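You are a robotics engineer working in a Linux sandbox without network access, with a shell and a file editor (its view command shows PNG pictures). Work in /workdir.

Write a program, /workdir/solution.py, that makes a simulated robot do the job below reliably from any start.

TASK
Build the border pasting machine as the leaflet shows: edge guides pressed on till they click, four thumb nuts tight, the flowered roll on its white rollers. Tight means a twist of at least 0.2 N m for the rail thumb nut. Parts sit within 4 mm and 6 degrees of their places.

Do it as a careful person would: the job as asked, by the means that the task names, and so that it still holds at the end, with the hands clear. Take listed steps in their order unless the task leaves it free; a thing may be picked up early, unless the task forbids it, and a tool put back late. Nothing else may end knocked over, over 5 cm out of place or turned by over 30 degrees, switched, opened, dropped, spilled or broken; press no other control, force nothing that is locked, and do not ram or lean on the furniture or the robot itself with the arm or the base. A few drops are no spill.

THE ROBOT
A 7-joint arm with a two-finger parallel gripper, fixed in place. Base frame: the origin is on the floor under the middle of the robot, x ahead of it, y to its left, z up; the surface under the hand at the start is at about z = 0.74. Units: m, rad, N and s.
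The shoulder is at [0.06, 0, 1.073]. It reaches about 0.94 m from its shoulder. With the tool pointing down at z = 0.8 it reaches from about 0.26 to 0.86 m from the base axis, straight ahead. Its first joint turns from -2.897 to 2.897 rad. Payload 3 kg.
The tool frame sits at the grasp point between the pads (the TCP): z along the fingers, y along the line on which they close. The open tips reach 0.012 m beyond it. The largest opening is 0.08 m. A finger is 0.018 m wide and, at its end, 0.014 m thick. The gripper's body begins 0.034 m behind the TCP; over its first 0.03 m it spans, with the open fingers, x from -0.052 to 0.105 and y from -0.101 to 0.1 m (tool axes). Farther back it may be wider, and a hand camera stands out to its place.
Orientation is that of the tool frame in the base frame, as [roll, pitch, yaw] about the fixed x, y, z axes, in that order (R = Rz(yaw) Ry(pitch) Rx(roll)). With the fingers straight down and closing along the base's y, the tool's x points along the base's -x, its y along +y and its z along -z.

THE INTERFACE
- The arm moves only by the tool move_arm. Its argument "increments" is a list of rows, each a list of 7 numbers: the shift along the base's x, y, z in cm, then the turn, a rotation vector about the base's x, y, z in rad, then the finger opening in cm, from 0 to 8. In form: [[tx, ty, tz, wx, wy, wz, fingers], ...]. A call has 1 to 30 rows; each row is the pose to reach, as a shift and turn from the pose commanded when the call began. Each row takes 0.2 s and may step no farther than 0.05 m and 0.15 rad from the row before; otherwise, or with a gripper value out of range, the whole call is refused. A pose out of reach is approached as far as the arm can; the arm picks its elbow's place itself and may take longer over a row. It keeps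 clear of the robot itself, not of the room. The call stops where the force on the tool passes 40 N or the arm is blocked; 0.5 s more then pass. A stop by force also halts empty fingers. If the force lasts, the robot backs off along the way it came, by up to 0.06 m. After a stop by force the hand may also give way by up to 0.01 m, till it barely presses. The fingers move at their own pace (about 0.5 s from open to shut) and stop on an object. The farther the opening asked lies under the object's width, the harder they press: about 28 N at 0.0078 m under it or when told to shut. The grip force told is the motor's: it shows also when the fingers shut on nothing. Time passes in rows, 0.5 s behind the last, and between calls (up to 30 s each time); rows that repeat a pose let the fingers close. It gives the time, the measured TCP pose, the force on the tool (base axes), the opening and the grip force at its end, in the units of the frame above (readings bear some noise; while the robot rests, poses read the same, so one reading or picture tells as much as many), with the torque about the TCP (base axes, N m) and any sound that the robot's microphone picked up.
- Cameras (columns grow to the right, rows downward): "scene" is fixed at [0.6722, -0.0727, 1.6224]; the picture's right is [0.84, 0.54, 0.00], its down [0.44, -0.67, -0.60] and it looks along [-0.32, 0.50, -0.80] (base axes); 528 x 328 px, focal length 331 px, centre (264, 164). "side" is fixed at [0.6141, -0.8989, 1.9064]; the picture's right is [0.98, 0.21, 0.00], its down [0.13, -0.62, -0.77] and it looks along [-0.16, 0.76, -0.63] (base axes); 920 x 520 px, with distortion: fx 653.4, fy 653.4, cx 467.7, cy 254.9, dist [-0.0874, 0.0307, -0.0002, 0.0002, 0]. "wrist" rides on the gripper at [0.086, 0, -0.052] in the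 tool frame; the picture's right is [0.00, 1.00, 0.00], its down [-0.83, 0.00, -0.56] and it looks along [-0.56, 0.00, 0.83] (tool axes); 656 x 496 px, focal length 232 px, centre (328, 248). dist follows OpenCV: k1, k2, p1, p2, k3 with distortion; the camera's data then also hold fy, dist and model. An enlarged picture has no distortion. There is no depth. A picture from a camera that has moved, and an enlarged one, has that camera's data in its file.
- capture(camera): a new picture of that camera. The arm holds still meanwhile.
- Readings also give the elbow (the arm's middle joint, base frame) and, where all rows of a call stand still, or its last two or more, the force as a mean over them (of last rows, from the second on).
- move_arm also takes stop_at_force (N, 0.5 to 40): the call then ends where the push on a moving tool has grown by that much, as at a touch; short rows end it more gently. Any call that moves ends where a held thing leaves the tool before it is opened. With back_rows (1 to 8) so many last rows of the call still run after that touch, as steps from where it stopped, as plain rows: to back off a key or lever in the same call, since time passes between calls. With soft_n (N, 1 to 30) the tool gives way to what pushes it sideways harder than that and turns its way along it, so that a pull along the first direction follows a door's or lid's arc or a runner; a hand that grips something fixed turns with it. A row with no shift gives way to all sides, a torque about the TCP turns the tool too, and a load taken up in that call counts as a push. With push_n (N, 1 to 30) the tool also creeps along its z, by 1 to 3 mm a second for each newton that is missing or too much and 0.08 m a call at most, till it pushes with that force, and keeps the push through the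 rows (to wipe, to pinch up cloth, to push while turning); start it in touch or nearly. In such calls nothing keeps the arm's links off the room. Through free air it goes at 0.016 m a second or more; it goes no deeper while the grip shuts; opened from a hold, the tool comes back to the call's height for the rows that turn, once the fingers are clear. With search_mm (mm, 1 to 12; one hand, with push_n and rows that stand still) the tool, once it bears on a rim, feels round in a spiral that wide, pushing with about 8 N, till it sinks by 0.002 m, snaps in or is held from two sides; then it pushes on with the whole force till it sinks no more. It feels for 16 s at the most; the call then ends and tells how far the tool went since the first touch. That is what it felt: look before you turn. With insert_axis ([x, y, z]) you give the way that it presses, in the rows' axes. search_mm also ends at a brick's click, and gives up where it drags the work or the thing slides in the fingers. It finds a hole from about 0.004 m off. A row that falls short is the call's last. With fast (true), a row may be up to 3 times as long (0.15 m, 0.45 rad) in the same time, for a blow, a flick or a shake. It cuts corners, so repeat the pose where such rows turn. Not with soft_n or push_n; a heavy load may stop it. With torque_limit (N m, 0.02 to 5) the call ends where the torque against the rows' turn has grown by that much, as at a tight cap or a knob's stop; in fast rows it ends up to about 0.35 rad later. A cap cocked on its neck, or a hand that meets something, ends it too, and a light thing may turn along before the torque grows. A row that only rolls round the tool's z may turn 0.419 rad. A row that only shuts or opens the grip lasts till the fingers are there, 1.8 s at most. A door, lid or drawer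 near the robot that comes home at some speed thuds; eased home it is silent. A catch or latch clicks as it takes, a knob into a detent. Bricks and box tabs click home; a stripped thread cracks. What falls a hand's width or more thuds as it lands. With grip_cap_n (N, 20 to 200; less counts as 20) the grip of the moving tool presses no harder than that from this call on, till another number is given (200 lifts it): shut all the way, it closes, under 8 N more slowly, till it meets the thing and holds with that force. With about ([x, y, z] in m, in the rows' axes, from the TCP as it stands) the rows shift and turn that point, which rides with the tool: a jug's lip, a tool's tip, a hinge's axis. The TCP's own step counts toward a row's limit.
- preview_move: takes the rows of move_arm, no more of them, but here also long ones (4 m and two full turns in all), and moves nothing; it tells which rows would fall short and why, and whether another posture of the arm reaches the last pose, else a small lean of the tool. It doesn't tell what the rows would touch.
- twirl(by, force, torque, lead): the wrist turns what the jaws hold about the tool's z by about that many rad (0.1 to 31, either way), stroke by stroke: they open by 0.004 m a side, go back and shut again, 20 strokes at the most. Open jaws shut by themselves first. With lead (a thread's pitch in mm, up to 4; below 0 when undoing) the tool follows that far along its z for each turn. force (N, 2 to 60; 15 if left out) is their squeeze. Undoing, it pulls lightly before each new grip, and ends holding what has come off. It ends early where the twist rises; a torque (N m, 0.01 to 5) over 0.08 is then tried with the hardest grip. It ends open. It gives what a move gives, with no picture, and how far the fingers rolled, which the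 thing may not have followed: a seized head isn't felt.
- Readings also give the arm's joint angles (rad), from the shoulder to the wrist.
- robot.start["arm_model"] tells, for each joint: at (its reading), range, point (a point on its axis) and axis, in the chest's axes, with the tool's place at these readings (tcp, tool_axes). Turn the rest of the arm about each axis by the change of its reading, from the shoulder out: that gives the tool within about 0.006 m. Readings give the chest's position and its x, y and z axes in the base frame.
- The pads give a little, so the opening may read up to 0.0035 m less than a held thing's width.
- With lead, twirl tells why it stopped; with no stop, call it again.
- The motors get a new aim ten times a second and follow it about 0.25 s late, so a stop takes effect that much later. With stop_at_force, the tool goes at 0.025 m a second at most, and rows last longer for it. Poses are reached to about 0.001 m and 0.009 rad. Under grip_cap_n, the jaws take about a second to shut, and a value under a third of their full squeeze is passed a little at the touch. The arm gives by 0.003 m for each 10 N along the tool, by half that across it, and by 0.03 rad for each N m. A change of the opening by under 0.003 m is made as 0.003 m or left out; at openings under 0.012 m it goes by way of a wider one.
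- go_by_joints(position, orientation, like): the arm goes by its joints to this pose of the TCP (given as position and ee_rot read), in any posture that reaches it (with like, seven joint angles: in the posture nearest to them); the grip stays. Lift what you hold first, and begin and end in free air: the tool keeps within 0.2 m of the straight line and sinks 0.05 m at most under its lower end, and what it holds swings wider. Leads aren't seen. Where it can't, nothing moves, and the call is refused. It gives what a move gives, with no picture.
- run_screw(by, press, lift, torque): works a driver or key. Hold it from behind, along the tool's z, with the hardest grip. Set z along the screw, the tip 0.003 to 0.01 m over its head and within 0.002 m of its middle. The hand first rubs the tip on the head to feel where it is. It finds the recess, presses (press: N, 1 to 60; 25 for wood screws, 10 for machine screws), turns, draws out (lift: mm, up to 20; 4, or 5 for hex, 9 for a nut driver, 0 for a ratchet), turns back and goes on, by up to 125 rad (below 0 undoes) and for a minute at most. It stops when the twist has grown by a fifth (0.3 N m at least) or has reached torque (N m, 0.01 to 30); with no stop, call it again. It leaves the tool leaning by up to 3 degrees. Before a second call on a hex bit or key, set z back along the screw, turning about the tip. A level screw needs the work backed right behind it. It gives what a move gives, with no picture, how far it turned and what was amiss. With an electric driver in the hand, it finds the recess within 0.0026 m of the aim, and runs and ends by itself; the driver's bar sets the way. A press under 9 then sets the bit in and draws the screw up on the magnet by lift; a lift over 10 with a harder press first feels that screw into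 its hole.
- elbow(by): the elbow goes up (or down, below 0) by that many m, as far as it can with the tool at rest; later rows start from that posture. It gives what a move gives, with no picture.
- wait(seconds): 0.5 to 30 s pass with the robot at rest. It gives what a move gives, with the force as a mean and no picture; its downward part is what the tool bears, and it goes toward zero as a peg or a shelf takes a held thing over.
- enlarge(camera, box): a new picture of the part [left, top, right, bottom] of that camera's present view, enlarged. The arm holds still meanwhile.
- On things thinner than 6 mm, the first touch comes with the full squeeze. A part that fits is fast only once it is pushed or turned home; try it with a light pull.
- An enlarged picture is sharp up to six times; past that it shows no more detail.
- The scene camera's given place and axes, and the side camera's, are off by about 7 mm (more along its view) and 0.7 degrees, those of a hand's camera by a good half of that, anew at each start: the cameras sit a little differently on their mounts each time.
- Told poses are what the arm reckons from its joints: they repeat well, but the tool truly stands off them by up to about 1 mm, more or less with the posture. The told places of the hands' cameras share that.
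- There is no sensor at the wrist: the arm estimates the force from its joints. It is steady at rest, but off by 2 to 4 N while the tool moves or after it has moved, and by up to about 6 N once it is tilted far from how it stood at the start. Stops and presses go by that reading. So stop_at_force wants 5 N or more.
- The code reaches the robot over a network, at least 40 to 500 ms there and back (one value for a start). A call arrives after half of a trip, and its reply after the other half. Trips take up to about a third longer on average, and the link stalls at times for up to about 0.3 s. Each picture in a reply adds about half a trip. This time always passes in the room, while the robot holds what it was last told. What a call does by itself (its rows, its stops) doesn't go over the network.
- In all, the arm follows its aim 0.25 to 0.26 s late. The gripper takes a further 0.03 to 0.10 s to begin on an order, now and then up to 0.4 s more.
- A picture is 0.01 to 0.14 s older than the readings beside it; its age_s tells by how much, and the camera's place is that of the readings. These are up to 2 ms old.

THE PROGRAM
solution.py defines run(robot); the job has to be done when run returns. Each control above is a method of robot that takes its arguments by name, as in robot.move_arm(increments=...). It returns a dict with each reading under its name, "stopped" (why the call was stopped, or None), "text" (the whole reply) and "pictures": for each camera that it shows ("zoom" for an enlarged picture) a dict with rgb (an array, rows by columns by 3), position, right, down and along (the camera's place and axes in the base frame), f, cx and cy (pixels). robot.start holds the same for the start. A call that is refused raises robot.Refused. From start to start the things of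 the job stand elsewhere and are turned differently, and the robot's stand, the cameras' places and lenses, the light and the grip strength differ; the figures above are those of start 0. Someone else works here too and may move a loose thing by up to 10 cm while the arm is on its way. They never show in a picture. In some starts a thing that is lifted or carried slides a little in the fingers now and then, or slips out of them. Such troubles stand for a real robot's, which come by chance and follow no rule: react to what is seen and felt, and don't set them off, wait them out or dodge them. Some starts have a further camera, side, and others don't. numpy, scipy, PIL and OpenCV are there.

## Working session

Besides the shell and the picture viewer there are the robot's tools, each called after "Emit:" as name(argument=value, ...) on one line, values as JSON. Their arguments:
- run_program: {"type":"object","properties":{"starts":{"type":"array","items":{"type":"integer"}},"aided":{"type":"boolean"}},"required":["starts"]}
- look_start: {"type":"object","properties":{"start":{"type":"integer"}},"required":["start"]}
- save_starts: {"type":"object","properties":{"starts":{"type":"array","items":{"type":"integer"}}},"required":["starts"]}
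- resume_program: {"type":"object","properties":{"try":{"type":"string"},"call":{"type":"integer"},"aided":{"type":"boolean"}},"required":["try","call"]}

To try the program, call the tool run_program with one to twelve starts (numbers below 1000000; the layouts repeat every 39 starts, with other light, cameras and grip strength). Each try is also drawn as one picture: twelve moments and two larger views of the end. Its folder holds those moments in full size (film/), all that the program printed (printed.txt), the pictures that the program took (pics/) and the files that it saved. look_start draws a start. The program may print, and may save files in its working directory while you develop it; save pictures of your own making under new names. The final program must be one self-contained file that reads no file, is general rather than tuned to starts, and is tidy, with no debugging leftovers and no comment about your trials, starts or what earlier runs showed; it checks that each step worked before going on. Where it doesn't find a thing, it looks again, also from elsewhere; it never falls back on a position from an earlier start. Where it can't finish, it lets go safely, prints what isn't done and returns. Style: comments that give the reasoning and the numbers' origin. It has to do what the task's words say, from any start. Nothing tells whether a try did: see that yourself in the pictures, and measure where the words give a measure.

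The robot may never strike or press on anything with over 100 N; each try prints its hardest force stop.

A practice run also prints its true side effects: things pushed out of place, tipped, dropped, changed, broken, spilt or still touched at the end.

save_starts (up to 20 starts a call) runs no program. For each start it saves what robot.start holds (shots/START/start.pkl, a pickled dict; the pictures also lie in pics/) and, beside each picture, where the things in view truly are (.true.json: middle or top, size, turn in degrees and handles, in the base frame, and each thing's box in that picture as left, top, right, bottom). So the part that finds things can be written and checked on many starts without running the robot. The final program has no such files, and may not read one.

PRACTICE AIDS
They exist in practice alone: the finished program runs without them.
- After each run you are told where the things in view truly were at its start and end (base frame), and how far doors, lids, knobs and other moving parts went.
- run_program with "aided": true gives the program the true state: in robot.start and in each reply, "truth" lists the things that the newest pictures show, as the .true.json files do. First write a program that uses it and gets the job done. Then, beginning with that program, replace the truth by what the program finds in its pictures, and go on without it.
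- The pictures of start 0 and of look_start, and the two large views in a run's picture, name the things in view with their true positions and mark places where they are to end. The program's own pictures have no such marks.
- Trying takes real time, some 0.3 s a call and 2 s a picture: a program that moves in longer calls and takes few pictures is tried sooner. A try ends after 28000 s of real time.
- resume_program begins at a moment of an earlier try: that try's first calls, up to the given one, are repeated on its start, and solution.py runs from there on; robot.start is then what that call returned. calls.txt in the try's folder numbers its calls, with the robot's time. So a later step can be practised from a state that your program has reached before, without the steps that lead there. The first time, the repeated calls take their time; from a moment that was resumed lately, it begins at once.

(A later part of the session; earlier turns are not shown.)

```bash
cd /workdir && cat src/35* src/40*
```

```text
# ---------------------------------------------------------------- the hand's camera

def pads_shape():
    """The edges of the black pads that the camera sees with the fingers wide open."""
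    shape = Shape(0.5)
    for k in (-1, 1):
        shape.line((9.1, 49.55 * k, -4.5), (9.1, 49.55 * k, 8.5), X, 0.01 * k * Y - X)
        shape.line((8.3, 43 * k, 10.15), (8.3, 48.5 * k, 10.15), X, 0.01 * Z - X)
        shape.line((9.1, 43 * k, -5.65), (9.1, 48 * k, -5.65), X, -Z)
        shape.line((-9, 43 * k, -5.5), (-9, 48 * k, -5.5), -Z, Z - 0.01 * X)
    return shape


class Camera:
    """Takes the pictures, and learns how the camera truly sits on the hand and how it tints."""

    def __init__(self, arm):
        self.arm = arm
        self.lens = View(arm.robot.start['pictures']['wrist'])
        self.seat = inv(arm.tool) @ self.lens.told
        self.mount, self.balance = np.eye(4), np.ones(3)

    def picture(self, points):
        """A picture from where the hand is, enlarged as far as it still holds these points."""
        lens = self.lens
        self.arm.rest()
        lens.camera = self.arm.tool @ self.seat @ self.mount
        pixels = np.clip(lens.project(points), 0, lens.size)
        size = lens.size * np.clip((np.ptp(pixels, axis=0) / lens.size).max(), 1 / 6, 1)
        corner = np.clip((pixels.min(0) + pixels.max(0) - size) / 2, 0, lens.size - size)
        reply = self.arm.robot.enlarge(camera='wrist', box=[int(v) for v in (*corner, *(corner + size))])
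        view = View(reply['pictures']['zoom'], self.balance)
        # The place told with a picture drifts against the arm's readings as the hand turns.
        view.told, view.camera = self.arm.tool @ self.seat, lens.camera
        view.screens = [(fingers_shape(self.arm.width), self.arm.tool), (PALM, self.arm.tool)]
        return view

    def viewpoint(self, target, distance, side, slant):
        """The tool's pose that sees a target from a heading, `slant` off the vertical. The target
        lies 22 degrees off the tool's z, in the middle of what the fingers leave free."""
        rot = spin(Z * side) @ spin(Y * (slant - 22 * DEG)) @ DOWN
        eye = target + distance * (np.sin(slant) * toward(side) + np.cos(slant) * Z)
        return pose(rot, eye - rot @ self.seat[:3, 3])

    def learn_tint(self, views, points):
        """Balance the colours on points of which most lie on the bare bench."""
        rgb = np.vstack([view.sample(view.rgb, view.project(points[view.shows(points)])[None])[0]
                         for view in views if view.shows(points).any()]) + 1
        ratios = rgb / rgb[:, 1:2] / (BENCH_RGB / BENCH_RGB[1])
        gain = 1 / np.median(ratios[np.all(np.abs(ratios - 1) < 0.2, axis=1)], axis=0)
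        self.balance = self.balance * gain
        for view in views:
            view.tint(gain)

    def learn_mount(self, views, frame, pads_view, tool):
        """Find the mount with which the pads lie on the tool and views of the frame from all
        sides agree; gives the frame's pose. The pads fix the camera's place, the frame its turn."""
        def samples(shape, colour, where, view, **beliefs):
            seen, quality = fit(shape, colour, where, [view], 10, **beliefs)
            seen, quality = fit(shape, colour, seen, [view], 3, **beliefs)
            edges = Edges(view, shape, colour, seen, 1, ())
            return [(view, apply(inv(seen), edges.world), edges)] if quality > 0.4 else []

        def offsets(found, where, mount):
            for view, points, edges in found:
                view.camera = view.told @ mount
                off = ((view.project(apply(where, points)) - edges.pixels) * edges.across).sum(1)
                yield off / np.median(edges.scale) / np.sqrt(len(off))

        def misses(guess):
            mount, where = nudged(np.eye(4), guess[:6]), nudged(frame, guess[6:])
            # Each in its expected error: the mount's given one, the arm's own in a view of the
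            # frame, that of the pads' edges, and that of a frame standing flat on the bench.
            return np.r_[guess[:6] / np.repeat([4, 0.008], 3), np.hstack([*offsets(sides, where, mount)]) / 0.2,
                         np.hstack([[], *offsets(pads, tool, mount)]) / 0.01,
                         where[2, 3] - BENCH, where[:2, 2] / 0.002]

        pads_view.screens = []
        pads = samples(pads_shape(), 'black', tool, pads_view, shift=6, turn=1e-3)
        sides = [found for view in views for found in samples(FRAME, 'green', frame, view)]
        if len(sides) < 2:
            raise Trouble('the frame could not be measured')
        guess = least_squares(misses, np.zeros(12), x_scale=np.tile(np.repeat([1, 0.002], 3), 2)).x
        self.mount = nudged(np.eye(4), guess[:6])
        return nudged(frame, guess[6:])


# ---------------------------------------------------------------- the bench and ways over it

UPRIGHT = {'shift': (30, 30, 0.15), 'turn': (0.001, 0.001, 1)}  # beliefs for what stands flat
NUDGED = {'shift': (3, 3, 0.15), 'turn': (0.001, 0.001, 0.015)}   # and for what is known to stand there
TALLEST = 270.0  # the leaflet's height


def standing(where):
    return flat(*where[:2, 3], BENCH, heading(where[:3, 0]))


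def corners_round(middle, half, yaw=0.0):
    return middle + np.array(list(itertools.product(*((-h, h) for h in half)))) @ spin(Z * yaw).T


def gaps(points, things, most=20.0):
    """How far each point is from the nearest of these (shape, pose), up to `most`."""
    found = np.full(len(points), float(most))
    for shape, where in things:
        found = np.minimum(found, shape.distance((points - where[:3, 3]) @ where[:3, :3], most))
    return found


def room(tool, opening, things, most=20.0, every=1):
    """How much more room the hand has at a pose than it must keep."""
    points, margins = (values[::every] for values in hand_skin(round(opening)))
    return (gaps(apply(tool, points), things, most + margins.max()) - margins).min()


def around(point, radius, things):
    return [thing for thing in things if gaps(point[None], [thing], radius)[0] < radius]


class Part:
    def __init__(self, kind, where, score=0.0):
        self.kind, self.pose, self.score = kind, where, score
        self.held = None  # the grip that the hand has on it
        self.seat = None  # its pose in the frame's axes, once it is built in

    def covers(self, point):
        """Whether a point lies in, over or under the part."""
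        plumb = apply(inv(self.pose), point + np.outer(np.arange(-30, 31, 3), Z))
        return np.all(np.abs(plumb) < self.kind.half + 3, axis=1).any()


class Bench:
    """What stands where, and how the hand gets about between it."""

    def __init__(self, robot):
        self.arm = Arm(robot)
        self.camera = Camera(self.arm)
        self.frame = self.top = None
        self.fixtures = [(BENCH_SLAB, flat(0, 0, TALLEST, 0))]  # till it is known what stands there
        self.boards, self.parts = {}, []
        self.load = None  # the part in the hand

    def place_of(self, part):
        if part is self.load:
            return self.arm.tool @ inv(part.held.tool)
        return part.pose if part.seat is None else self.frame @ part.seat

    def things(self, but=None):
        found = [*self.fixtures, *self.boards.items(),
                 *((part.kind.shape, self.place_of(part)) for part in self.parts if part not in (but, self.load))]
        return found if self.frame is None else [*found, (FRAME, self.frame)]

    def distance_out(self, points):
        return np.linalg.norm((points - self.arm.points[0])[..., :2], axis=-1)

    def reachable(self, tool):
        joints = self.arm.posture(tool)
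        return joints is not None and gaps(self.arm.forearm(joints), self.fixtures, 90).min() > 85

    def in_sight(self, tool, target, things):
        sight = np.linspace(target, apply(tool, self.camera.seat[:3, 3]), 60)[3:]
        return gaps(sight, things, 5).min() > 1

    def clear(self, tool, things, margin):
        """Whether the hand and its load pass everything by a margin."""
        load = self.load
        if load and gaps(apply(tool @ inv(load.held.tool), load.kind.skin), things, margin).min() < margin:
            return False
        return room(tool, self.arm.width + 2 if load else self.arm.opening, things, margin) >= margin

    def travel(self, goal):
        """Go up, across and down, no higher than it takes to pass everything by 12 mm."""
        arm, things = self.arm, self.things()
        if abs(arm.joints[2]) > 1:  # many turns of the wrist let the elbow sink to one side
            arm.note(arm.robot.elbow(by=0.3))
        start = arm.aim
        for height in min(start[2, 3], goal[2, 3]) + np.array([0, 20, 40, 65, 95, 130, 180, 240, 310]):
            ends = [shifted(end, Z * max(0, height - end[2, 3])) for end in (start, goal)]
            joints = arm.posture(ends[1])
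            if joints is None:
                continue
            way = arm.sweep(*ends, joints[6] - arm.joints[6], 25)
            if all(self.clear(tool, things, 12) for tool in way):
                # A repeated pose keeps the arm, which lags, from cutting a corner.
                if not arm.follow([way[0], *way, way[-1], goal, goal], stride=40 if self.load is None else 26):
                    raise Trouble(f'the arm was held up on its way ({arm.stopped})')
                return
        raise Trouble('no clear way was found')

    def picture(self, points):
        view = self.camera.picture(points)
        if self.load:
            view.screens.append((self.load.kind.shape, self.place_of(self.load)))
        return view

    def view(self, target, distances, half, turns=(0,), slants=(15, 25, 35, 45), but=None):
        """A picture of the box round a target, from the first viewpoint that is free and from which
        nothing `but` one part hides it. Turns and slants are in degrees; the turns count from the
        side that faces the robot."""
        facing = self.arm.azimuth(target) + np.pi
        for distance, turn, slant in itertools.product(distances, turns, slants):
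            tool = self.camera.viewpoint(target, distance, facing + turn * DEG, slant * DEG)
            if (self.clear(tool, self.things(), 15) and self.reachable(tool)
                    and (but is None or self.in_sight(tool, target, self.things(but)))):
                self.travel(tool)
                return self.picture(corners_round(target, half, facing))
        return None

    def overview(self, x, y):
        return self.view(np.array([x, y, BENCH]), [430], (230, 290, 0))

    def close_views(self, part, margin=10):
        """Pictures of a part from two sides, the nearer side first. A long part is seen from
        either side of its length, since its edges tell nothing of its height otherwise."""
        where, size = self.place_of(part), np.linalg.norm(part.kind.half)
        middle, length = where[:3, 3], 0
        if size > 30:
            length = wrap(2 * (heading(where[:3, 0]) - self.arm.azimuth(middle))) / 2 / DEG
        sides = sorted(length + np.array([(-40, -75, -110, -140, -10), (40, 75, 110, 140, 10)]),
                       key=lambda turns: abs(turns[0] * DEG + self.arm.joints[6]))
        distances, half = np.array([140, 190, 270]) + size, (size + margin, size + margin, 0)
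        views = [self.view(middle, distances, half, turns, (35, 22, 45, 8), part) for turns in sides]
        return [view for view in views if view]
```

```bash
cd /workdir && cat src/45*
```

```text
# ---------------------------------------------------------------- finding the parts

SEEN = 0.58  # a right fit has a quality of 0.7 and more, a wrong one 0.5 and less
FRAME_SEEN = 0.45  # the frame's edges are green on green, and parts hide many of them


def nearest(views, point, count):
    showing = [view for view in views if view.shows(point, 10)]
    return sorted(showing, key=lambda view: np.linalg.norm(view.eye - point))[:count]


def best_fit(shape, colour, guesses, views, reach, **options):
    return max((fit(shape, colour, guess, views, reach, **options) for guess in guesses),
               key=lambda found: found[1], default=(None, 0.0))


def centred(views, colour, point, radius):
    """The point at which the rays to the middle of the colour round a point meet."""
    for _ in range(5):
        normal, push = 0.02 * np.eye(3), 0.02 * point
        for view in views:
            disc = view.project(point) + rings(np.linspace(0.2, 1, 6), 0)[:, :2] * radius * view.f / view.depth(point)
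            weights = view.sample(view.likeness(colour), disc[None])[0] * np.linalg.norm(disc - disc.mean(0), axis=1)
            ray = view.ray(np.average(disc, axis=0, weights=weights + 1e-3))
            across = np.eye(3) - np.outer(ray, ray)
            normal, push = normal + across, push + across @ view.eye
        point = np.linalg.solve(normal, push)
    return point


def recognise(kind, where, views, others):
    """The pose of a part that lies about there, from close views, and the fit's quality."""
    guesses = [where @ turn for turn in kind.guesses]
    if kind.half.max() < 20:
        middle = centred(views, kind.colour, where[:3, 3], 1.3 * kind.half.max())
        guesses += [pose(guess[:3, :3], middle) for guess in guesses]
    else:  # far pictures tell a height least well
        guesses += [shifted(guess, up * Z) for guess in guesses for up in (-7, 7)]
    where, _ = best_fit(kind.shape, kind.colour, guesses, views, 6, shift=8, turn=0.5, others=others)
    return fit(kind.shape, kind.colour, where, views, 2, others=others)


def blobs(mask, least):
    """The connected areas of a mask that have at least so many cells."""
    labels, count = ndimage.label(mask)
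    return [labels == k for k in range(1, count + 1) if (labels == k).sum() >= least]


def bench_top(views, middle):
    """The rectangle that holds all of the bench's paint: its pose and half sides."""
    grid = level_grid(middle, (900, 900), 5)
    paint = ndimage.binary_opening(mosaic(views, 'bench', grid, BENCH) > 0.5, iterations=2)
    centre, sides, degrees = cv2.minAreaRect(np.float32(grid[np.any(blobs(paint, 300), axis=0)]))
    return flat(*centre, BENCH, degrees * DEG), np.array(sides) / 2


def heaps(views, area, half):
    """Mounds over pale areas that are larger than any part. The heap of cloth is 115 high, and its
    sides rise by 1.5 in 1."""
    grid = level_grid(area, half, 4)
    pale = ndimage.binary_closing(mosaic(views, 'cloth', grid, BENCH + 10) > 0.4, iterations=2)
    for blob in blobs(ndimage.binary_opening(pale, np.ones((7, 7))), 1500):
        height = np.minimum(1.5 * 4 * ndimage.distance_transform_edt(np.pad(blob, 1))[1:-1, 1:-1], 115)
        rims = [(cv2.approxPolyDP(cv2.convexHull(np.float32(grid[blob & (height >= z)])), 4, True), z)
                for z in (0, 0.9 * height.max())]
        yield Shape().solid([(x, y, BENCH + z) for rim, z in rims for x, y in rim[:, 0]])


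def board_guesses(homes, parts):
    return [flat(*part.pose[:2, 3], BENCH, heading(part.pose[:3, 0])) @ turn @ inv(flat(x, y, 0, yaw))
            for kind, x, y, yaw in homes for part in parts if part.kind is kind for turn in END_FOR_END]


class Survey(Bench):
    """Finds the frame, the parts and what else stands on the bench."""

    def find_frame(self):
        """Its place to a centimetre or two. The scene camera tells where to look first."""
        shoulder, ahead = self.arm.points[0], self.arm.azimuth(self.arm.tool[:3, 3])
        scene = View(self.arm.robot.start['pictures']['scene'])
        places = [where[:3, 3] for _, where in FRAME_PATTERN.search([scene], pose(None, shoulder), (850, 850), 0.4)]
        for place in places[:2] + [shoulder + 550 * toward(ahead + turn * DEG) for turn in (0, 40, -40, 80, -80)]:
            view = self.overview(*place[:2])
            for _, where in FRAME_PATTERN.search([view], pose(None, place), (250, 250), 0.5) if view else ():
                return where, view
        raise Trouble('the frame was not found')

    def overviews(self, middle, aside=0.0):
        """Overlapping pictures of the bench to both sides of a point."""
        places = [(-110, y, 0) for y in (130, 380)] + [(130, y, 0) for y in (380, 130, -130, -380)]
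        places += [(-110, y, 0) for y in (-380, -130)]
        places = apply(flat(*middle, self.arm.azimuth(middle)), np.array(places) + aside)
        return [view for view in (self.overview(x, y) for x, y, _ in places) if view]

    def stand_frame(self, guess, views):
        """The frame looks much the same from both ends; its slots tell which is which."""
        where = FRAME_PATTERN.search(views, guess, (60, 60), -1)[0][1]
        views = nearest(views, where[:3, 3], 3)
        ends = [fit(FRAME, 'green', where @ turn, views, 14, **UPRIGHT)[0] for turn in END_FOR_END]
        self.frame, _ = best_fit(FRAME, 'green', ends, views, 6, **UPRIGHT)

    def calibrate(self, views):
        """Learn the camera's mount from the frame, seen from four sides, and from the pads."""
        middle = apply(self.frame, (0, 0, 45))
        close = [self.view(middle, [250], (150, 150, 40), [turn], (slant, 30, 45))
                 for turn, slant in [(-90, 42), (0, 5), (90, 42), (180, 15)]]
        close = [view for view in close if view]
        self.overview(*(middle - 200 * toward(self.arm.azimuth(middle)))[:2])  # the bench behind the pads
        pads = self.camera.picture(apply(self.arm.tool, corners_round(np.zeros(3), (12, 58, 14))))
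        self.frame = self.camera.learn_mount(close + views[:1], self.frame, pads, self.arm.tool)
        for view in views + close:
            view.camera = view.told @ self.camera.mount
        return close

    def take_stock(self):
        guess, view = self.find_frame()
        views = [view, *self.overviews(guess[:3, 3])]
        self.camera.learn_tint(views, apply(guess, np.vstack([border(150, 105, 0), border(180, 135, 0)])))
        self.stand_frame(guess, views)
        self.find_leaflet(views)
        views += self.calibrate(views)
        self.find_leaflet(views)
        self.top = bench_top(self.screened(views), self.frame)
        self.list_parts(views)

    def find_leaflet(self, views):
        self.fixtures = [(BENCH_SLAB, np.eye(4))]
        for _, where in LEAFLET_PATTERN.search(views, self.frame, (600, 600), 0.35)[:1]:
            self.fixtures.append((LEAFLET, fit(LEAFLET, 'white', where, views, 20, **UPRIGHT)[0]))

    def screens(self):
        return [thing for thing in self.things() if thing[0] in (LEAFLET, FRAME)]

    def screened(self, views):
        """The views, told what the leaflet and the frame hide in them."""
        for view in views:
            view.uncovered(self.screens())
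        return views

    def look_round(self, aside=0.0):
        """Find the frame and all loose things anew."""
        views = self.overviews(self.frame[:3, 3], aside)
        self.follow_frame(views)
        self.list_parts(self.screened(views))

    def follow_frame(self, views):
        """Find the frame where it may have been moved to; it isn't turned end for end by that."""
        places = [where for _, where in FRAME_PATTERN.search(views, self.frame, (140, 140), 0)[:2]]
        guesses = [where @ turn for where in places for turn in END_FOR_END
                   if (where @ turn)[:3, 0] @ self.frame[:3, 0] > 0]
        found = [fit(FRAME, 'green', guess, nearest(views, guess[:3, 3], 3), 14, **UPRIGHT)[0] for guess in guesses]
        where, quality = best_fit(FRAME, 'green', [self.frame, *found], nearest(views, self.frame[:3, 3], 4), 5, **UPRIGHT)
        if quality > FRAME_SEEN:
            self.frame = where

    def missing(self, kind):
        return kind.count - sum(part.kind is kind for part in self.parts)

    def loose(self, kind=None):
        return [part for part in self.parts if part.seat is None and kind in (None, part.kind)]

    def possible(self, kind, where):
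        """Whether a part can be there: within the arm's 940 mm, and neither in the bench nor in
        the leaflet, whose margin looks like a long, pale part."""
        skin, leaflet = apply(where, kind.skin), [thing for thing in self.fixtures if thing[0] is LEAFLET]
        return (self.distance_out(where[:3, 3]) < 940 and skin[:, 2].min() > BENCH - 6
                and np.median(gaps(skin, leaflet, 40)) > (25 if kind.colour == 'white' else 0))

    def sightings(self, kind, views, area, half):
        """Parts of a kind that the views show where no known part lies, the likeliest first."""
        places = [(score, place, rests) for pattern, rests in kind.sights
                  for score, place in pattern.search(views, area, half, 0.3)]
        found = []
        for score, place, rests in sorted(places, key=lambda sighting: -sighting[0]):
            guesses = [place @ rest for rest in rests]
            middle = guesses[0][:3, 3]
            if (len(found) < kind.count + 3 and self.possible(kind, guesses[0])
                    and not any(part.covers(middle) for part in self.loose() + found)):
                where, quality = best_fit(kind.shape, kind.colour, guesses, nearest(views, middle, 4), 7,
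                                          shift=5, turn=0.1, others=self.screens())
                found.append(Part(kind, where, score + quality))
        return sorted(found, key=lambda part: -part.score)

    def fit_board(self, board, guesses, views, **beliefs):
        others = [thing for thing in self.things()[1:] if thing[0] not in self.boards]
        where, quality = best_fit(board, 'tan', guesses, views, 8, others=others, **beliefs)
        if quality > SEEN:
            self.boards[board] = standing(where)

    def list_parts(self, views):
        self.parts, spares = [part for part in self.parts if part.seat is not None], []
        self.fixtures = [thing for thing in self.fixtures if thing[0] in (BENCH_SLAB, LEAFLET)]
        self.fixtures += [(heap, np.eye(4)) for heap in heaps(views, *self.top)]
        for kind in filter(self.missing, KINDS):
            found, wanted = self.sightings(kind, views, self.top[0], self.top[1] + 10), self.missing(kind)
            self.parts += found[:wanted]
            spares += found[wanted:]
        for board, homes in HOMES:
            last = [self.boards[board]] if board in self.boards else []
            self.fit_board(board, board_guesses(homes, self.loose()) + last, views, **UPRIGHT)
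        for part in sorted(self.loose(), key=lambda part: self.arm.azimuth(part.pose[:3, 3])):
            self.confirm(part)
        self.admit(spares)

    def admit(self, sighted):
        """Take in those of the sighted parts that are still missing and stand a close look."""
        for part in sighted:
            if self.missing(part.kind) and not self.doubles(part, part.pose):
                self.parts.append(part)
                self.confirm(part)

    def doubles(self, part, where):
        """Whether another part of the same kind is known to lie there."""
        return any(other is not part and other.kind is part.kind
                   and np.linalg.norm(self.place_of(other)[:3, 3] - where[:3, 3]) < 9 for other in self.parts)

    def confirm(self, part):
        """Measure a loose part from close by, or strike it off where it isn't there."""
        kind, views = part.kind, self.close_views(part)
        others = around(part.pose[:3, 3], 200, self.things(part)[1:])
        where, quality = recognise(kind, part.pose, views, others) if views else (part.pose, 0)
        if quality > SEEN and self.possible(kind, where) and not self.doubles(part, where):
            part.pose = kind.squared(where)
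        else:
            self.parts.remove(part)

    def find_again(self, part):
        """Look for a part where it was, and then round about there."""
        kind, last = part.kind, part.pose[:3, 3]
        self.confirm(part)
        if self.missing(kind):
            views = [self.view(np.r_[last[:2], BENCH], [330, 430], (190, 190, 0), turns)
                     for turns in [(-50, -20, 0), (50, 80, 20)]]
            views = self.screened([view for view in views if view])
            self.admit(self.sightings(kind, views, pose(None, last), (170, 170)))
```

```bash
cd /workdir && cat src/50* src/60*
```

```text
# ---------------------------------------------------------------- choosing grips

HOVER = 28.0  # the fingers come and go along their length, from this far
WIDE = 58.0   # the opening that turns round a lying guide with room for it to roll
HAND_CORNERS = np.vstack([corners for shape in (PALM, FITTINGS) for corners, _ in shape.solids])


def slant_costs(tools):
    """A cost for the lean of each of these tool poses: infinite where the hand's body would be
    in the bench or the fingers lie flatter than 18 degrees."""
    lean = np.arccos(np.clip(-tools[..., 2, 2], -1, 1))
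    lowest = (tools[..., 2, :3] @ HAND_CORNERS.T).min(-1) + tools[..., 2, 3]
    return np.where((lean < 72 * DEG) & (lowest > BENCH + 4), lean / (10 * DEG), np.inf)


def comings(part, grip):
    return (part.pose @ part.kind.twins[:, None] @ grip.comings).reshape(-1, 4, 4)


class Hold:
    """A pose of the hand at a part, with the opening at which the fingers come or go."""

    def __init__(self, cost, tool, opening):
        self.cost, self.tool, self.opening = cost, tool, opening


class Move:
    """A part is taken in a grip and set down in a stance over a place."""

    def __init__(self, cost, grip, pick, put, place, stance):
        self.cost, self.grip, self.pick, self.put, self.place, self.stance = cost, grip, pick, put, place, stance
        self.halt = self.onward = None  # these stay None where the place is the part's seat


class Planner(Survey):
    """Chooses grips that are free and in reach where a part lies and where it is to go."""

    daring = 0.0  # by how much the hand may cut into the room that it keeps as a rule
    failed = ()   # poses of the tool at which the fingers met something unseen or got no hold

    def wrist_cost(self, tool):
        """How far the last joint is from the middle of its range, as a share of a half turn."""
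        turn = self.arm.azimuth(tool[:3, 3]) - tilt_and_yaw(tool)[1] + np.pi
        return abs(wrap(turn - self.arm.limits[:, 6].mean())) / np.pi

    def hold(self, thing, tool, width, plays, things):
        """The hand on a (shape, pose), with the best of these plays beside each finger. Its cost
        tells how cramped it is there. None where it can't be."""
        both = [*things, thing]
        openings = np.clip(width + 2 * np.array(plays), 13, 80)  # under 12 the fingers first open wider
        if room(tool, openings[-1], things, 0, every=9) < -self.daring or not self.reachable(tool):  # the quick tests
            return None
        free, opening = max((room(tool, opening, both, 3), opening) for opening in openings)
        for back in (0.3, 0.6, 1.0):
            if free > -self.daring:
                free = min(free, room(tool @ pose(None, -back * HOVER * Z), opening, both, 3))
        above = tool @ pose(None, -HOVER * Z)
        if free <= -self.daring or not self.reachable(above) or not self.reachable(shifted(above, 40 * Z)):
            return None
        hidden = not self.in_sight(above, tool[:3, 3], things)
        return Hold(0.7 * max(0, 3 - free) + 1.5 * hidden + self.wrist_cost(tool) ** 2, tool, opening)

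    def best_pick(self, part, grip, things):
        if grip is part.held:
            return Hold(0, self.arm.tool, self.arm.opening)
        tools = comings(part, grip)
        costs, best = slant_costs(tools), None
        for failed in self.failed:  # a grip within 12 mm and 25 degrees of one that failed comes last
            costs += 6 * ((np.linalg.norm(tools[:, :3, 3] - failed[:3, 3], axis=1) < 12)
                          & (np.abs(tools[:, :3, 1] @ failed[:3, 1]) > 0.9) & (tools[:, :3, 2] @ failed[:3, 2] > 0.9))
        bounds = costs + [self.wrist_cost(tool) ** 2 if cost < np.inf else 0 for tool, cost in zip(tools, costs)]
        for i in np.argsort(bounds):
            if bounds[i] >= (best.cost - 0.1 if best else np.inf):
                break
            pick = self.hold((part.kind.shape, part.pose), tools[i], grip.width, (6, 4, 2.5), things)
            if pick and (best is None or costs[i] + pick.cost < best.cost):
                best = Hold(costs[i] + pick.cost, pick.tool, pick.opening)
        return best

    def best_move(self, part, grips, stances, places, picks):
        """The best move that sets a part down at one of the (cost, pose) places, in one of the
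        (cost, pose) stances over it. `picks` keeps what is found out about each grip."""
        kind, things = part.kind, self.things(part)
        near = around(part.pose[:3, 3], 300, things)
        highest = max((place for _, place in places), key=lambda place: place[2, 3])
        options, best, tried = [], None, 0
        for grip in grips:
            least = 0 if grip is part.held else grip.cost + slant_costs(comings(part, grip)).min()
            for cost, stance in stances:
                costs = cost + slant_costs(highest @ stance @ kind.twins @ grip.tool)
                options += [(least + more, more, grip, stance @ twin)
                            for more, twin in zip(costs, kind.twins) if least + more < np.inf]
        for bound, more, grip, stance in sorted(options, key=lambda option: option[0]):
            if best and best.cost <= bound + 0.1 or tried > (300 if best else 4000):  # 4000 take half a minute
                break
            if grip not in picks:
                picks[grip] = self.best_pick(part, grip, near)
            if picks[grip] is None:
                continue
            for cost, place in sorted(places, key=lambda p: p[0] + self.wrist_cost(p[1] @ stance @ grip.tool)):
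                tried += 1
                put = self.hold((kind.shape, place @ stance), place @ stance @ grip.tool, grip.width, (4, 2.5), things)
                if put:
                    cost += grip.cost + picks[grip].cost + more + put.cost
                    if best is None or cost < best.cost:
                        best = Move(cost, grip, picks[grip], put, place, stance)
                    break
        return best

    def open_spots(self, part, halt):
        """(cost, pose) on the bench and the boards where there is most room for a part to rest."""
        things, boards, (area, half) = self.things(part), self.boards.items(), self.top
        sides = np.abs(apply(halt.rest, part.kind.skin)[:, :2]).max(0) + 10
        footing = patch(*zip(-sides, sides), 0, 8)
        elbow_room = np.vstack([rings((30, 50, 75, 100), 15), rings((80, 115), 55)])  # the fingers' and the body's

        def raised(points):
            return gaps(np.c_[points[:, :2], np.full(len(points), BENCH + BOARD_TOP / 2)], boards, 1) < 0

        def bears(place):
            points = apply(place, footing)
            return raised(points).all() == raised(points).any() and gaps(points + 6 * Z, things).min() > 5

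        grid = level_grid(area, half - 60, 20).reshape(-1, 2)
        spots = np.c_[grid, BENCH + BOARD_TOP * raised(grid)]
        spots = spots[np.abs(self.distance_out(spots) - 550) < 190]
        costs = [8 * (gaps(spot + elbow_room, things) < 6).mean() + abs(self.distance_out(spot) - 570) / 100
                 + np.linalg.norm(spot - part.pose[:3, 3]) / 600 for spot in spots]
        found = []
        for cost, spot in sorted(zip(costs, spots), key=lambda pair: pair[0]):
            if len(found) < 50 and all(np.linalg.norm(spot - place[:3, 3]) > 55 for _, place in found):
                # The hand stands a part up most easily when its top lies toward the robot.
                outward = toward(self.arm.azimuth(spot))
                found += [(cost + halt.rolls * (1 + place[:3, :3] @ halt.rest[:3, 2] @ outward), place)
                          for yaw in range(0, 360, 45) for place in [flat(*spot, yaw * DEG)] if bears(place)]
        return found

    def turn_about(self, part, move):
        """The open hand's way from a part that it has laid on its side to the grip of the next move:
        upright, with the tips 4 over the ground, and round it. None where that isn't free."""
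        first, last = move.put.tool, move.onward.pick.tool
        low = (move.place @ move.stance)[:3, 3] + (TIP + 4 - part.kind.half[0]) * Z
        ends = [leaning(0 * Z, tilt_and_yaw(tool)[1], low) for tool in (first, last)]
        roll = self.arm.posture(last)[6] - self.arm.posture(first)[6]
        way, things = self.arm.sweep(*ends, roll, 30), around(low, 250, self.things(part))
        return way if all(room(tool, WIDE, things) > 1 for tool in [shifted(first, 6 * Z), *way]) else None

    def plan(self, part, seat, depth=None):
        """The next move toward a seat in the frame. A part that can't go there in one grip is
        first set down in the nearest of its halfway stances that it can be brought to."""
        kind, picks = part.kind, {}
        grips = [part.held] if part.held else kind.grips
        move = self.best_move(part, grips, kind.seatings, [(0, self.frame @ seat)], picks)
        for level, halt in enumerate(kind.halts[:depth]):
            move = move or self.plan_halt(part, halt, picks, lambda: self.plan(part, seat, level))
        return move

    def plan_aside(self, part, halts=None):
        """A move that leaves a part at rest on an open spot, if need be turned just as it is."""
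        kind, picks, move = part.kind, {}, None
        as_it_is = on_the_flat(kind.shape, self.place_of(part)[:3, :3])
        for halt in halts or [*(halt for halt in kind.halts if not halt.places), as_it_is]:
            onward = (lambda: self.plan_aside(part, kind.halts[:1])) if halt.rolls else None
            move = move or self.plan_halt(part, halt, picks, onward)
        return move

    def plan_halt(self, part, halt, picks, onward):
        """A move that brings a part to a halt from which `onward`, if given, finds a next move."""
        kind, was, held = part.kind, part.pose, part.held
        places = [(0, self.frame @ place) for place in halt.places] or self.open_spots(part, halt)
        grips = [held] if held else kind.grips + kind.turning_grips
        for _ in range(12):
            move = self.best_move(part, grips, halt.stances, places, picks) if places else None
            if move is None:
                break
            move.halt = halt
            if onward is None:
                return move
            part.pose, part.held = kind.squared(move.place @ halt.rest), None
            move.onward = onward()
            part.pose, part.held = was, held
            if move.onward and (not halt.rolls or self.turn_about(part, move)):
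                return move
            places = [(cost, place) for cost, place in places if place is not move.place]
        return None

    def make_way(self, part):
        """A neighbour that keeps the fingers from a part, and the move that takes it away."""
        def can_be_taken(without):
            gone = [other.pose for other in without]
            things = [thing for thing in around(middle, 300, self.things(part)) if not any(thing[1] is p for p in gone)]
            return any(self.best_pick(part, grip, things) for grip in part.kind.grips + part.kind.turning_grips)

        def gap(other):
            return gaps(middle[None], [(other.kind.shape, other.pose)], 200)[0]

        middle = part.pose[:3, 3]
        neighbours = sorted((other for other in self.loose() if other is not part and gap(other) < 130), key=gap)
        if can_be_taken(neighbours) and not can_be_taken([]):
            for other in [other for other in neighbours if can_be_taken([other])] + neighbours:
                move = self.plan_aside(other)
                if move:
                    return other, move
        return None


# ---------------------------------------------------------------- taking and setting down

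TOUCH = 7.0  # N; the force reading itself wanders by up to 4 N while the arm moves
SLIDES = [pose(spin(Y * turn * DEG), (x, 0, z))  # ways in which a thing can slide between flat pads
          for x, z, turn in [*itertools.product((0, -6, 6), (0, -5, 5, 10), (0,)),
                             *itertools.product((0,), (0, 6), (-6, 6, -14, 14, -25, 25))]]


def box_round(shape, where, margin):
    low, high = shape.bounds[:, 0].min(0), shape.bounds[:, 1].max(0)
    return apply(where, corners_round((low + high) / 2, (high - low) / 2 + margin))


class Hands(Planner):
    """Carries out moves. What it is about to touch, it first measures with the hand turned as it
    will be at the touch: the arm's own errors are then the same in both, and cancel."""

    def come_over(self, above, check):
        """Go to the pose that `above` gives, by way of one that has the camera over the fingers'
        aim, and `check` at each. The two pictures' rays meet at 35 degrees, which tells the depth."""
        views = []
        for aside, back in [(65, 35), (65, 70), (60, 110), (30, 60)]:
            over = above() @ pose(None, (-aside, 0, -back))
            if self.clear(over, self.things(), 13) and self.reachable(over):
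                self.travel(over)
                check(views)
                break
        self.travel(above())
        check(views)

    def check_part(self, part, views):
        """Add a picture of a loose part to the views, and measure it in them."""
        kind = part.kind
        views.append(self.picture(box_round(kind.shape, part.pose, 9)))
        others = around(part.pose[:3, 3], 200, self.things(part)[1:])
        where, quality = fit(kind.shape, kind.colour, part.pose, views, 5, shift=2, turn=0.03, others=others, slack=0.15)
        if quality < SEEN:
            raise Mislaid(part, 'is not where it was')
        if len(views) > 1:  # one picture alone can mislead
            part.pose = kind.righted(where)

    def check_frame(self, views):
        """Add a picture of the frame to the views, and measure it in them."""
        views.append(self.picture(box_round(FRAME, self.frame, 6)))
        if not self.fit_frame(views):
            self.follow_frame([view for view in [self.overview(*self.frame[:2, 3])] if view])
            raise Trouble('the frame is not where it was')

    def fit_frame(self, views, slack=0.15):
        others = [(part.kind.shape, self.place_of(part)) for part in self.parts if part is not self.load]
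        standing = flat(*self.frame[:2, 3], BENCH, heading(self.frame[:3, 0]))
        where, quality = fit(FRAME, 'green', standing, views, 6, shift=(3, 3, 0.15), turn=(0.001, 0.001, 0.02),
                             others=around(self.frame[:3, 3], 250, others), slack=slack)
        if quality > FRAME_SEEN:
            self.frame = where
        return quality > FRAME_SEEN

    def check_grip(self):
        """Measure how the load sits in the hand, where it may have slid."""
        part = self.load
        kind, was = part.kind, inv(part.held.tool)
        view = self.camera.picture(box_round(kind.shape, self.place_of(part), 14))
        tool = self.arm.tool
        if not self.holding():
            raise Mislaid(part, 'has slipped out of the fingers')
        beliefs = {'shift': (2, 0.3, 2), 'turn': (0.02, 0.05, 0.02), 'axes': tool[:3, :3], 'slack': 0.01}
        found = [fit(kind.shape, kind.colour, tool @ slide @ was, [view], 4, **beliefs) for slide in SLIDES]
        where, quality = max(found, key=lambda one: one[1] + 0.03 * (one is found[0]))
        if quality < SEEN:
            raise Mislaid(part, 'is not seen in the hand')
        part.held.tool = inv(where) @ tool

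    def holding(self):
        """Whether the fingers are as far apart as their load is wide. The pads give by up to 3.5,
        and on nothing they shut to 0."""
        width = self.load.held.width
        return max(1.2, width - 4.5) < self.arm.width < width + 2.5

    def feel_to(self, tool, stride=1.5, touch=TOUCH):
        """Go straight to a pose so slowly that a touch stops the arm within 2 mm, despite its lag.
        Gives how far it stopped short."""
        way = unit(tool[:3, 3] - self.arm.aim[:3, 3])
        self.arm.follow([tool, tool], stride=stride, stop_at_force=touch)
        return (tool[:3, 3] - self.arm.tool[:3, 3]) @ way

    def fetch(self, part, move):
        arm = self.arm
        on_part = inv(part.pose) @ move.pick.tool
        arm.opening = move.pick.opening
        self.come_over(lambda: part.pose @ on_part @ pose(None, -HOVER * Z), lambda views: self.check_part(part, views))
        tool = part.pose @ on_part
        if room(tool, arm.opening, self.things(part), 0) < -1.5 - self.daring:
            raise Trouble(f'the {part.kind.name} lies otherwise than was planned for')
        arm.follow([tool @ pose(None, (2 - HOVER) * Z)] * 2)
        short = self.feel_to(tool, 2)
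        if arm.stopped:
            if short > 2.5:
                raise Mislaid(part, 'could not be reached by the fingers')
            arm.follow([shifted(arm.tool, 0.6 * Z)] * 2)  # so that the tips don't drag as they close
        self.grasp(part, move, tool)

    def catch(self, part, move):
        """Let go of a part that has been laid on its side, and take it for the next move. It would
        roll off by some 5 mm a second, so the fingers stay down and turn across it at once."""
        arm, where = self.arm, self.place_of(part)
        low = where[:3, 3] + (TIP + 4 - part.kind.half[0]) * Z
        upright = [leaning(0 * Z, tilt_and_yaw(tool)[1], low) for tool in (arm.aim, move.pick.tool)]
        self.let_go(58)
        arm.follow([upright[0], *arm.sweep(*upright)[::4], upright[1]], turn=0.42, fast=True)
        arm.set_opening(move.pick.opening)
        arm.follow([move.pick.tool] * 2, stride=3)
        self.grasp(part, move, move.pick.tool)

    def grasp(self, part, move, tool):
        """Close the fingers, which have come to about this pose, on a part."""
        arm = self.arm
        part.held, self.load = Grip(move.grip.tool @ inv(tool) @ arm.tool, move.grip.width, 0), part
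        arm.set_opening(move.grip.width - 9)  # the full squeeze comes at 7.8 under the width
        if not self.holding():
            self.let_go(move.pick.opening)
            raise Mislaid(part, 'did not come between the fingers')

    def lift(self):
        """Raise the load straight up till it is clear of everything."""
        things = self.things()
        rises = (shifted(self.arm.aim, rise * Z) for rise in range(5, 120, 5))
        above = next((tool for tool in rises if self.clear(tool, things, 6)), None)
        if above is None or not self.arm.follow([above, above], stride=8):
            raise Mislaid(self.load, 'could not be lifted')

    def workable(self, goal, move):
        """Whether the hand, as it now holds its load, can set it down at a goal."""
        tool = goal @ self.load.held.tool
        return room(tool, move.put.opening, self.things(), 0) > -1 - self.daring and self.reachable(tool)

    def bring_over(self, part, move):
        """Carry the load to just over its place. Gives the pose that it is to take there."""
        arm, things = self.arm, self.things()
        self.lift()
        self.check_grip()
        goal = move.place @ move.stance
        rise = next(rise for rise in range(10, 200, 2) if gaps(apply(goal, part.kind.skin) + rise * Z, things, 8).min() >= 8)
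        if move.halt is None or move.halt.places:
            in_frame = inv(self.frame) @ goal
            self.come_over(lambda: shifted(self.frame @ in_frame @ part.held.tool, rise * Z), self.check_frame)
            goal = self.frame @ in_frame
        else:
            self.travel(shifted(goal @ part.held.tool, rise * Z))
        self.check_grip()
        if not self.workable(goal, move):
            raise Trouble(f'the {part.kind.name} has slid too far in the fingers')
        arm.follow([shifted(goal @ part.held.tool, (rise - 2) * Z)] * 2)
        return goal

    def let_go(self, opening):
        part = self.load
        part.pose, part.held, self.load = self.place_of(part), None, None
        self.arm.set_opening(opening)

    def back_off(self):
        self.arm.follow([self.arm.aim @ pose(None, -HOVER * Z)] * 2, stride=8)
```

```bash
cd /workdir && cat src/70*; cat x_log.py x_run.py x_try.py build.py
```

```text
# ---------------------------------------------------------------- fixing parts in their seats

PINNED = {GUIDE: 1.7, NUT: 6.0}  # how far over its seat each meets its catch or its thread
PITCH = 1.0                      # of the studs, which are M6
TIGHT = 0.2                      # N m, as the task says


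class Fitter(Hands):
    """Lowers parts into their places, presses them home and screws them down."""

    def lower(self, goal, early=0.0):
        """Lower the load till it is at its goal, or `early` over it where it goes onto a pin."""
        arm, tool = self.arm, goal @ self.load.held.tool
        short = self.feel_to(shifted(tool, max(0.0, early - 4) * Z)) + max(0.0, early - 4)
        if early and short > early + 3 and self.holding():  # it stands on the pin's top
            arm.send([arm.aim] * 3, push_n=8, search_mm=3, insert_axis=[0, 0, -1])
            short = (arm.tool - tool)[2, 3]
        if not self.holding():
            raise Mislaid(self.load, 'has slipped out of the fingers')
        if short > early + 3:
            raise Trouble(f'the {self.load.kind.name} met something {short:.0f} mm over its place')

    def clicked(self):
        return any('snap' in sound or 'click' in sound for sound in self.arm.heard)

    def press(self, lowest):
        """Press down till a click is heard. The arm gives, so each step of 2 mm adds some 5 N; it
        would stop by itself at 40 N."""
        arm = self.arm
        for _ in range(10):
            if self.clicked() or arm.force[2] > 35 or arm.tool[2, 3] < lowest:
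                break
            arm.follow([shifted(arm.aim, -2 * Z)], stride=1)
        arm.follow([arm.tool] * 2)

    def press_on(self, part, move, goal):
        """Press an edge guide onto its peg. If it slides in the fingers first, their tips push it."""
        arm = self.arm
        self.press(goal[2, 3] + part.held.tool[2, 3] - 3)
        self.let_go(move.put.opening)
        self.back_off()
        if not self.clicked():
            tips = pose(arm.aim[:3, :3], goal[:3, 3] + (part.kind.half[2] + TIP) * Z)
            arm.set_opening(0)
            self.feel_to(tips)
            self.press(tips[2, 3] - 2)
            self.back_off()
        if not self.clicked():
            raise Mislaid(part, 'did not click')

    def screw_on(self, part, move, goal):
        """Run a nut down its stud and tighten it. It takes 38 rad, of which one call does 17."""
        arm, twist = self.arm, 0.0
        self.let_go(move.put.opening)
        for count in range(5):
            arm.note(arm.robot.twirl(by=31, lead=PITCH, torque=TIGHT + 0.05))
            arm.aim, arm.opening = arm.tool, arm.width
            twist = self.tighten() if arm.stopped or count >= 2 else 0.0
            if twist >= TIGHT:
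                break
        part.pose = goal
        self.back_off()
        if twist < TIGHT:
            raise Mislaid(part, f'took a twist of only {twist:.2f} N m')

    def tighten(self):
        """Turn the nut between the fingers with the hardest grip; gives the twist that it took.
        The pads bite best once in every 30 degrees, so they go round by more than that. The twist
        counts from what the open hand reads as it turns, which is the friction of its own joints."""
        arm, opening = self.arm, self.arm.opening

        def twists(count):
            for _ in range(count):
                arm.send([arm.aim @ pose(spin(0.04 * Z))])
                yield arm.twist

        arm.follow([arm.aim @ pose(spin(min(0, 0.9 - arm.joints[6]) * Z))])  # room for the last joint
        idle = np.mean([*twists(5)])
        arm.set_opening(0)
        readings = [*twists(16)]
        print('   tighten', round(idle, 2), r1(readings, 2), arm.robot.wait(seconds=0.5)['finger_force'])
        arm.set_opening(opening)
        return max(readings) - idle


# ---------------------------------------------------------------- the job

class Job(Fitter):
    def in_frame(self, point):
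        return np.all(np.abs(apply(inv(self.frame), point)[:2]) < (HALF_LENGTH, WALL_OUT + 5))

    def choose(self, kind, seat):
        """The part that is easiest to bring to a seat, and its next move. One that is in the hand
        or has fallen into the frame goes first."""
        parts = [self.load] if self.load else self.loose(kind)
        parts = [part for part in parts if self.in_frame(part.pose[:3, 3])] or parts
        for self.daring in (0.0, 0.8, 1.6):
            for depth in range(len(kind.halts) + 1):
                plans = [(part, move) for part in parts for move in [self.plan(part, seat, depth)] if move]
                if plans:
                    return min(plans, key=lambda plan: plan[1].cost)
        if self.load:
            return self.load, self.aside()
        raise Trouble(f'no {kind.name} was found that the fingers can get at')

    def aside(self):
        """A move that sets the load down on an open spot, if need be just as it hangs."""
        part = self.load
        for halt in [*part.kind.halts, on_the_flat(part.kind.shape, self.place_of(part)[:3, :3])]:
            for move in self.halting(part, halt) if not halt.places else ():
                return move
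        raise Trouble(f'there is no room to set the {part.kind.name} down')

    def carry(self, part, move):
        """Carry out a move. Tells whether the part has come to its seat."""
        goal, early = move.place @ move.stance, 0 if move.halt else PINNED.get(part.kind, 0)
        off = part.pose[:3, 3] - goal[:3, 3]
        on_pin = early and self.load is None and np.linalg.norm(off[:2]) < 3 and off[2] < early + 3
        if self.load is None:
            self.fetch(part, move)
        if not on_pin:  # pulling at one that is would lift the whole frame
            self.arm.heard = []
            goal = self.bring_over(part, move)
            self.lower(goal, early)
        if early:
            (self.press_on if part.kind is GUIDE else self.screw_on)(part, move, goal)
            return True
        if move.onward and move.halt.rolls:
            self.catch(part, move.onward)
            return self.carry(part, move.onward)
        self.let_go(move.put.opening)
        self.back_off()
        if move.halt:
            part.pose = part.kind.squared(move.place @ move.halt.rest)
            self.find_again(part)
        return move.halt is None

    def check_seat(self, part, seat):
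        """Measure a part against its seat; the limits leave room for the measurement's own error."""
        kind, part.pose = part.kind, self.frame @ seat
        views = self.close_views(part, 60)
        self.fit_frame(views, 0.7)
        goal = self.frame @ seat
        part.pose, quality = fit(kind.shape, kind.colour, goal, views, 4, shift=2, turn=0.03, others=self.things(part)[1:])
        off = difference(part.pose, goal)
        if kind.axis is not None:
            off[3:] = np.cross(off[3:], goal[:3, :3] @ kind.axis)
        if quality < SEEN or np.linalg.norm(off[:3]) > 3.2 or np.linalg.norm(off[3:]) > 4.5 * DEG:
            raise Mislaid(part, 'is not in its place')
        part.seat = seat

    def get_clear(self):
        """Draw the hand back along its fingers, or lift its load, till it is free to travel."""
        arm = self.arm
        arm.aim = arm.tool
        if self.load and not self.holding():
            self.let_go(arm.width + 20)
        if self.load:
            self.lift()
        elif not self.clear(arm.tool, self.things(), 13):
            self.back_off()

    def recover(self, trouble):
        load = self.load
        self.get_clear()
        if isinstance(trouble, Mislaid) and trouble.part is self.load:
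            self.carry(self.load, self.aside())
        elif isinstance(trouble, Mislaid):
            self.find_again(trouble.part)
        elif load and not self.load:
            self.find_again(load)

    def build_in(self, kind, seat):
        """Go on till a part of this kind is in this seat; a trouble leads to a new look and plan."""
        trouble, looks = None, [0, 60, -60]
        for _ in range(12):
            try:
                if trouble:
                    trouble, last = None, trouble
                    self.recover(last)
                while self.missing(kind) and self.load is None and looks:
                    self.look_round(looks.pop(0))
                part, move = self.choose(kind, seat)
                if self.carry(part, move):
                    return self.check_seat(part, seat)
            except Trouble as new:
                trouble = new
                print(f'{kind.name}: {trouble}')
        raise Trouble(f'the {kind.name} could not be built in')

    def stand_clear(self):
        """Leave the hand empty and well over everything."""
        self.get_clear()
        if self.load:
            self.carry(self.load, self.aside())
        self.arm.follow([shifted(self.arm.aim, max(0, BENCH + TALLEST - self.arm.aim[2, 3]) * Z)])


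def run(robot):
    job, todo = Job(robot), list(STEPS)
    try:
        job.take_stock()
        while todo:
            job.build_in(*todo[0])
            todo.pop(0)
        print('The machine is built.')
    except (Trouble, robot.Refused) as trouble:
        print(f'Stopped: {trouble}. Not built in:', ', '.join(kind.name for kind, _ in todo))
    try:
        job.stand_clear()
    except (Trouble, robot.Refused) as trouble:
        print(f'The hand could not be taken clear: {trouble}')
# ---- development only
import pickle, time, sys
LOG = {'n': 0, 'truth': {}, 'quiet': False, 'tools': {}}
import builtins
def print(*a, **k):
    line = ' '.join(map(str, a))
    with open('log.txt', 'a') as f: f.write(line + '\n')
    if line.startswith(('The ', 'Stopped', 'calls')): builtins.print(line[:200])
def r1(v, n=1): return np.round(np.asarray(v, float), n).tolist()
KEYS = ('time', 'position', 'ee_rot', 'contact', 'moment', 'gripper', 'finger_', 'joint', 'elbow', 'chest')
class Spy:
    def __init__(self, robot): self.robot, self.start = robot, robot.start
    def __getattr__(self, name):
        def call(**k):
            r = getattr(self.robot, name)(**k); LOG['n'] += 1
            for t in r.get('truth', ()): LOG['truth'][(t['name'], tuple(np.round(t['centre'], 2)))] = t
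            if name == 'enlarge':
                LOG['pic'] = LOG['n']; LOG['tools'][LOG['n']] = LOG['last']; pickle.dump(LOG['tools'], open('tools.pkl', 'wb'))
            if 'position' in r: LOG['last'] = (r['position'], r['ee_rot'], r['gripper_width'])
            if name == 'enlarge': pass
            elif 'position' in r and name != 'wait':
                opts = {a: b for a, b in k.items() if a != 'increments'}
                if set(opts) - {'stop_at_force'} or r['stopped'] or 'heard' in r['text']:
                    print(f"   #{LOG['n']} {name} rows={len(k.get('increments', ()))} {opts} t={r['time']:.0f} z={r['position'][2]*1000:.1f} F={r1(r['contact_force'])} w={r['gripper_width']*1000:.1f} q3={r['joint angles'][2]:.2f} {str(r['stopped'] or '')[:90]}", [l for l in r['text'].split('\n') if ':' not in l or l.startswith('heard') or name == 'twirl' and not l.startswith(KEYS)] or '')
            return r
        return call
_fit = fit
def fit(shape, colour, where, views, *a, **k):
    w, q = _fit(shape, colour, where, views, *a, **k)
    caller = sys._getframe(1).f_code.co_name
    if caller not in ('<genexpr>', '<listcomp>', 'samples', 'take_stock', 'stand_frame', 'check_grip', 'follow_frame'):
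        ax = k.get('axes', np.eye(3)); d = difference(w, where)
        print(f"   fit {caller} {colour} pic{LOG.get('pic')} n={len(views)} q={q:.2f} d={r1(d[:3] @ ax)} r={r1(d[3:] @ ax / DEG)}")
        if LOG.get('draw') and caller != 'recognise':
            for i, v in enumerate(views):
                im = np.clip(v.rgb, 0, 255).astype(np.uint8).copy(); e = Edges(v, shape, colour, w, 1.0, k.get('others', ()))
                for p in (e.pixels if e.count else ()): cv2.circle(im, (int((p[0]-.5)*16), int((p[1]-.5)*16)), 14, (255, 0, 255), -1, cv2.LINE_AA, 4)
                cv2.imwrite(f"fit_{LOG.get('pic'):04d}_{i}_{caller}.jpg", im[..., ::-1])
    return w, q
def desc(h):
    t, y = tilt_and_yaw(h.tool); l = h.tool[:3, :3].T @ t
    return '[%.1f x%d y%d o%d]' % (h.cost, round(l[0] / DEG), round(l[1] / DEG), h.opening)
def dump(b, name):
    shapes = {id(s): n for n, s in dict(BENCH_SLAB=BENCH_SLAB, LEAFLET=LEAFLET, ROLLER_BOARD=ROLLER_BOARD, RAIL_BOARD=RAIL_BOARD).items()}
    pickle.dump(dict(n=LOG['n'], frame=b.frame, top=b.top, mount=b.camera.mount, seat=b.camera.seat, balance=b.camera.balance, opening=b.arm.opening,
                     boards=[(shapes[id(s)], w) for s, w in b.boards.items()], fixtures=[(shapes.get(id(s)) or s.solids[0][0], w) for s, w in b.fixtures],
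                     parts=[(KINDS.index(p.kind), p.pose, p.seat) for p in b.parts]), open(name, 'wb'))
def restore(b, st):
    b.frame, b.top = st['frame'], st['top']; b.camera.mount, b.camera.seat, b.camera.balance = st['mount'], st['seat'], st['balance']
    b.fixtures = [(globals()[s] if isinstance(s, str) else Shape().solid(s), w) for s, w in st['fixtures']]; b.parts = []; b.arm.opening = st['opening']
    b.boards = {globals()[s]: w for s, w in st['boards']}
    for k, w, seat in st['parts']:
        b.parts.append(Part(KINDS[k], w)); b.parts[-1].seat = seat

_check_grip = Hands.check_grip
def check_grip(self):
    was = self.load.held.tool; _check_grip(self); now = self.load.held.tool; d = difference(inv(now), inv(was))
    q = _fit(self.load.kind.shape, self.load.kind.colour, self.place_of(self.load), [LOG['view']], 1, shift=.05, turn=.002, slack=.01)[1]
    print(f"   grip pic{LOG['pic']} q={q:.2f} d={r1(d[:3])} r={r1(d[3:] / DEG)} w={self.arm.width:.1f}")
Hands.check_grip = check_grip
_picture = Camera.picture
def picture(self, points):
    LOG['view'] = _picture(self, points); return LOG['view']
Camera.picture = picture

def resume(robot, d, s, w, cls=None):
    class F: start = pickle.load(open(f'/workdir/shots/{s % 39}/start.pkl', 'rb'))
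    b = (cls or Hands)(F); b.arm.robot = Spy(robot); b.arm.note(b.arm.robot.wait(seconds=0.5)); b.arm.aim = b.arm.tool
    restore(b, pickle.load(open(f'/workdir/runs/{d}/{w}', 'rb'))); return b
_choose = Job.choose
def choose(self, kind, seat):
    t = time.time(); part, m = _choose(self, kind, seat)
    print(kind.name, 'g%.1f' % m.grip.cost, desc(m.pick), desc(m.put), ('halt%d' % (kind.halts.index(m.halt) if m.halt in kind.halts else 9)) if m.halt else 'seat', 'daring', self.daring, 'call', LOG['n'], '%.0fs' % (time.time() - t), 'at', r1(part.pose[:3, 3], 0))
    return part, m
Job.choose = choose
_build_in = Job.build_in
def build_in(self, kind, seat):
    i = [k for k, s in enumerate(STEPS) if s[1] is seat][0]
    dump(self, 'w_stock.pkl' if i == 0 else f'w_{i}.pkl'); print(f'== step {i} {kind.name} from call', LOG['n'])
    if i == 0: print('   stock', {k.name: self.missing(k) for k in KINDS if self.missing(k)}, 'boards', len(self.boards), 'fixtures', len(self.fixtures), 'mount', r1(difference(self.camera.mount, np.eye(4)) * [1, 1, 1, 57.3, 57.3, 57.3]))
    _build_in(self, kind, seat)
Job.build_in = build_in
_lower = Fitter.lower
def lower(self, goal, early=0.0):
    try: _lower(self, goal, early)
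    finally: print('   lowered', r1(difference(self.arm.tool, goal @ self.load.held.tool)[:3]), 'F', r1(self.arm.force))
Fitter.lower = lower
_run = run
def run(robot):
    spy = Spy(robot); spy.Refused = robot.Refused; t = time.time()
    _run(spy); print('calls', LOG['n'], 'real %.0f s' % (time.time() - t))
def run(robot):
    b = resume(robot, '018_start0', 0, 'w_9.pkl', Job)
    for kind, seat in STEPS[10:]: b.build_in(kind, seat)
    b.stand_clear()
import glob,sys
src=''.join(open(f).read() for f in sorted(glob.glob('/workdir/src/*.py')))
open('/workdir/core.py','w').write(src)
extra=''.join('\n\n'+open(f).read() for f in sys.argv[1:])
open('/workdir/solution.py','w').write(src+extra)
```

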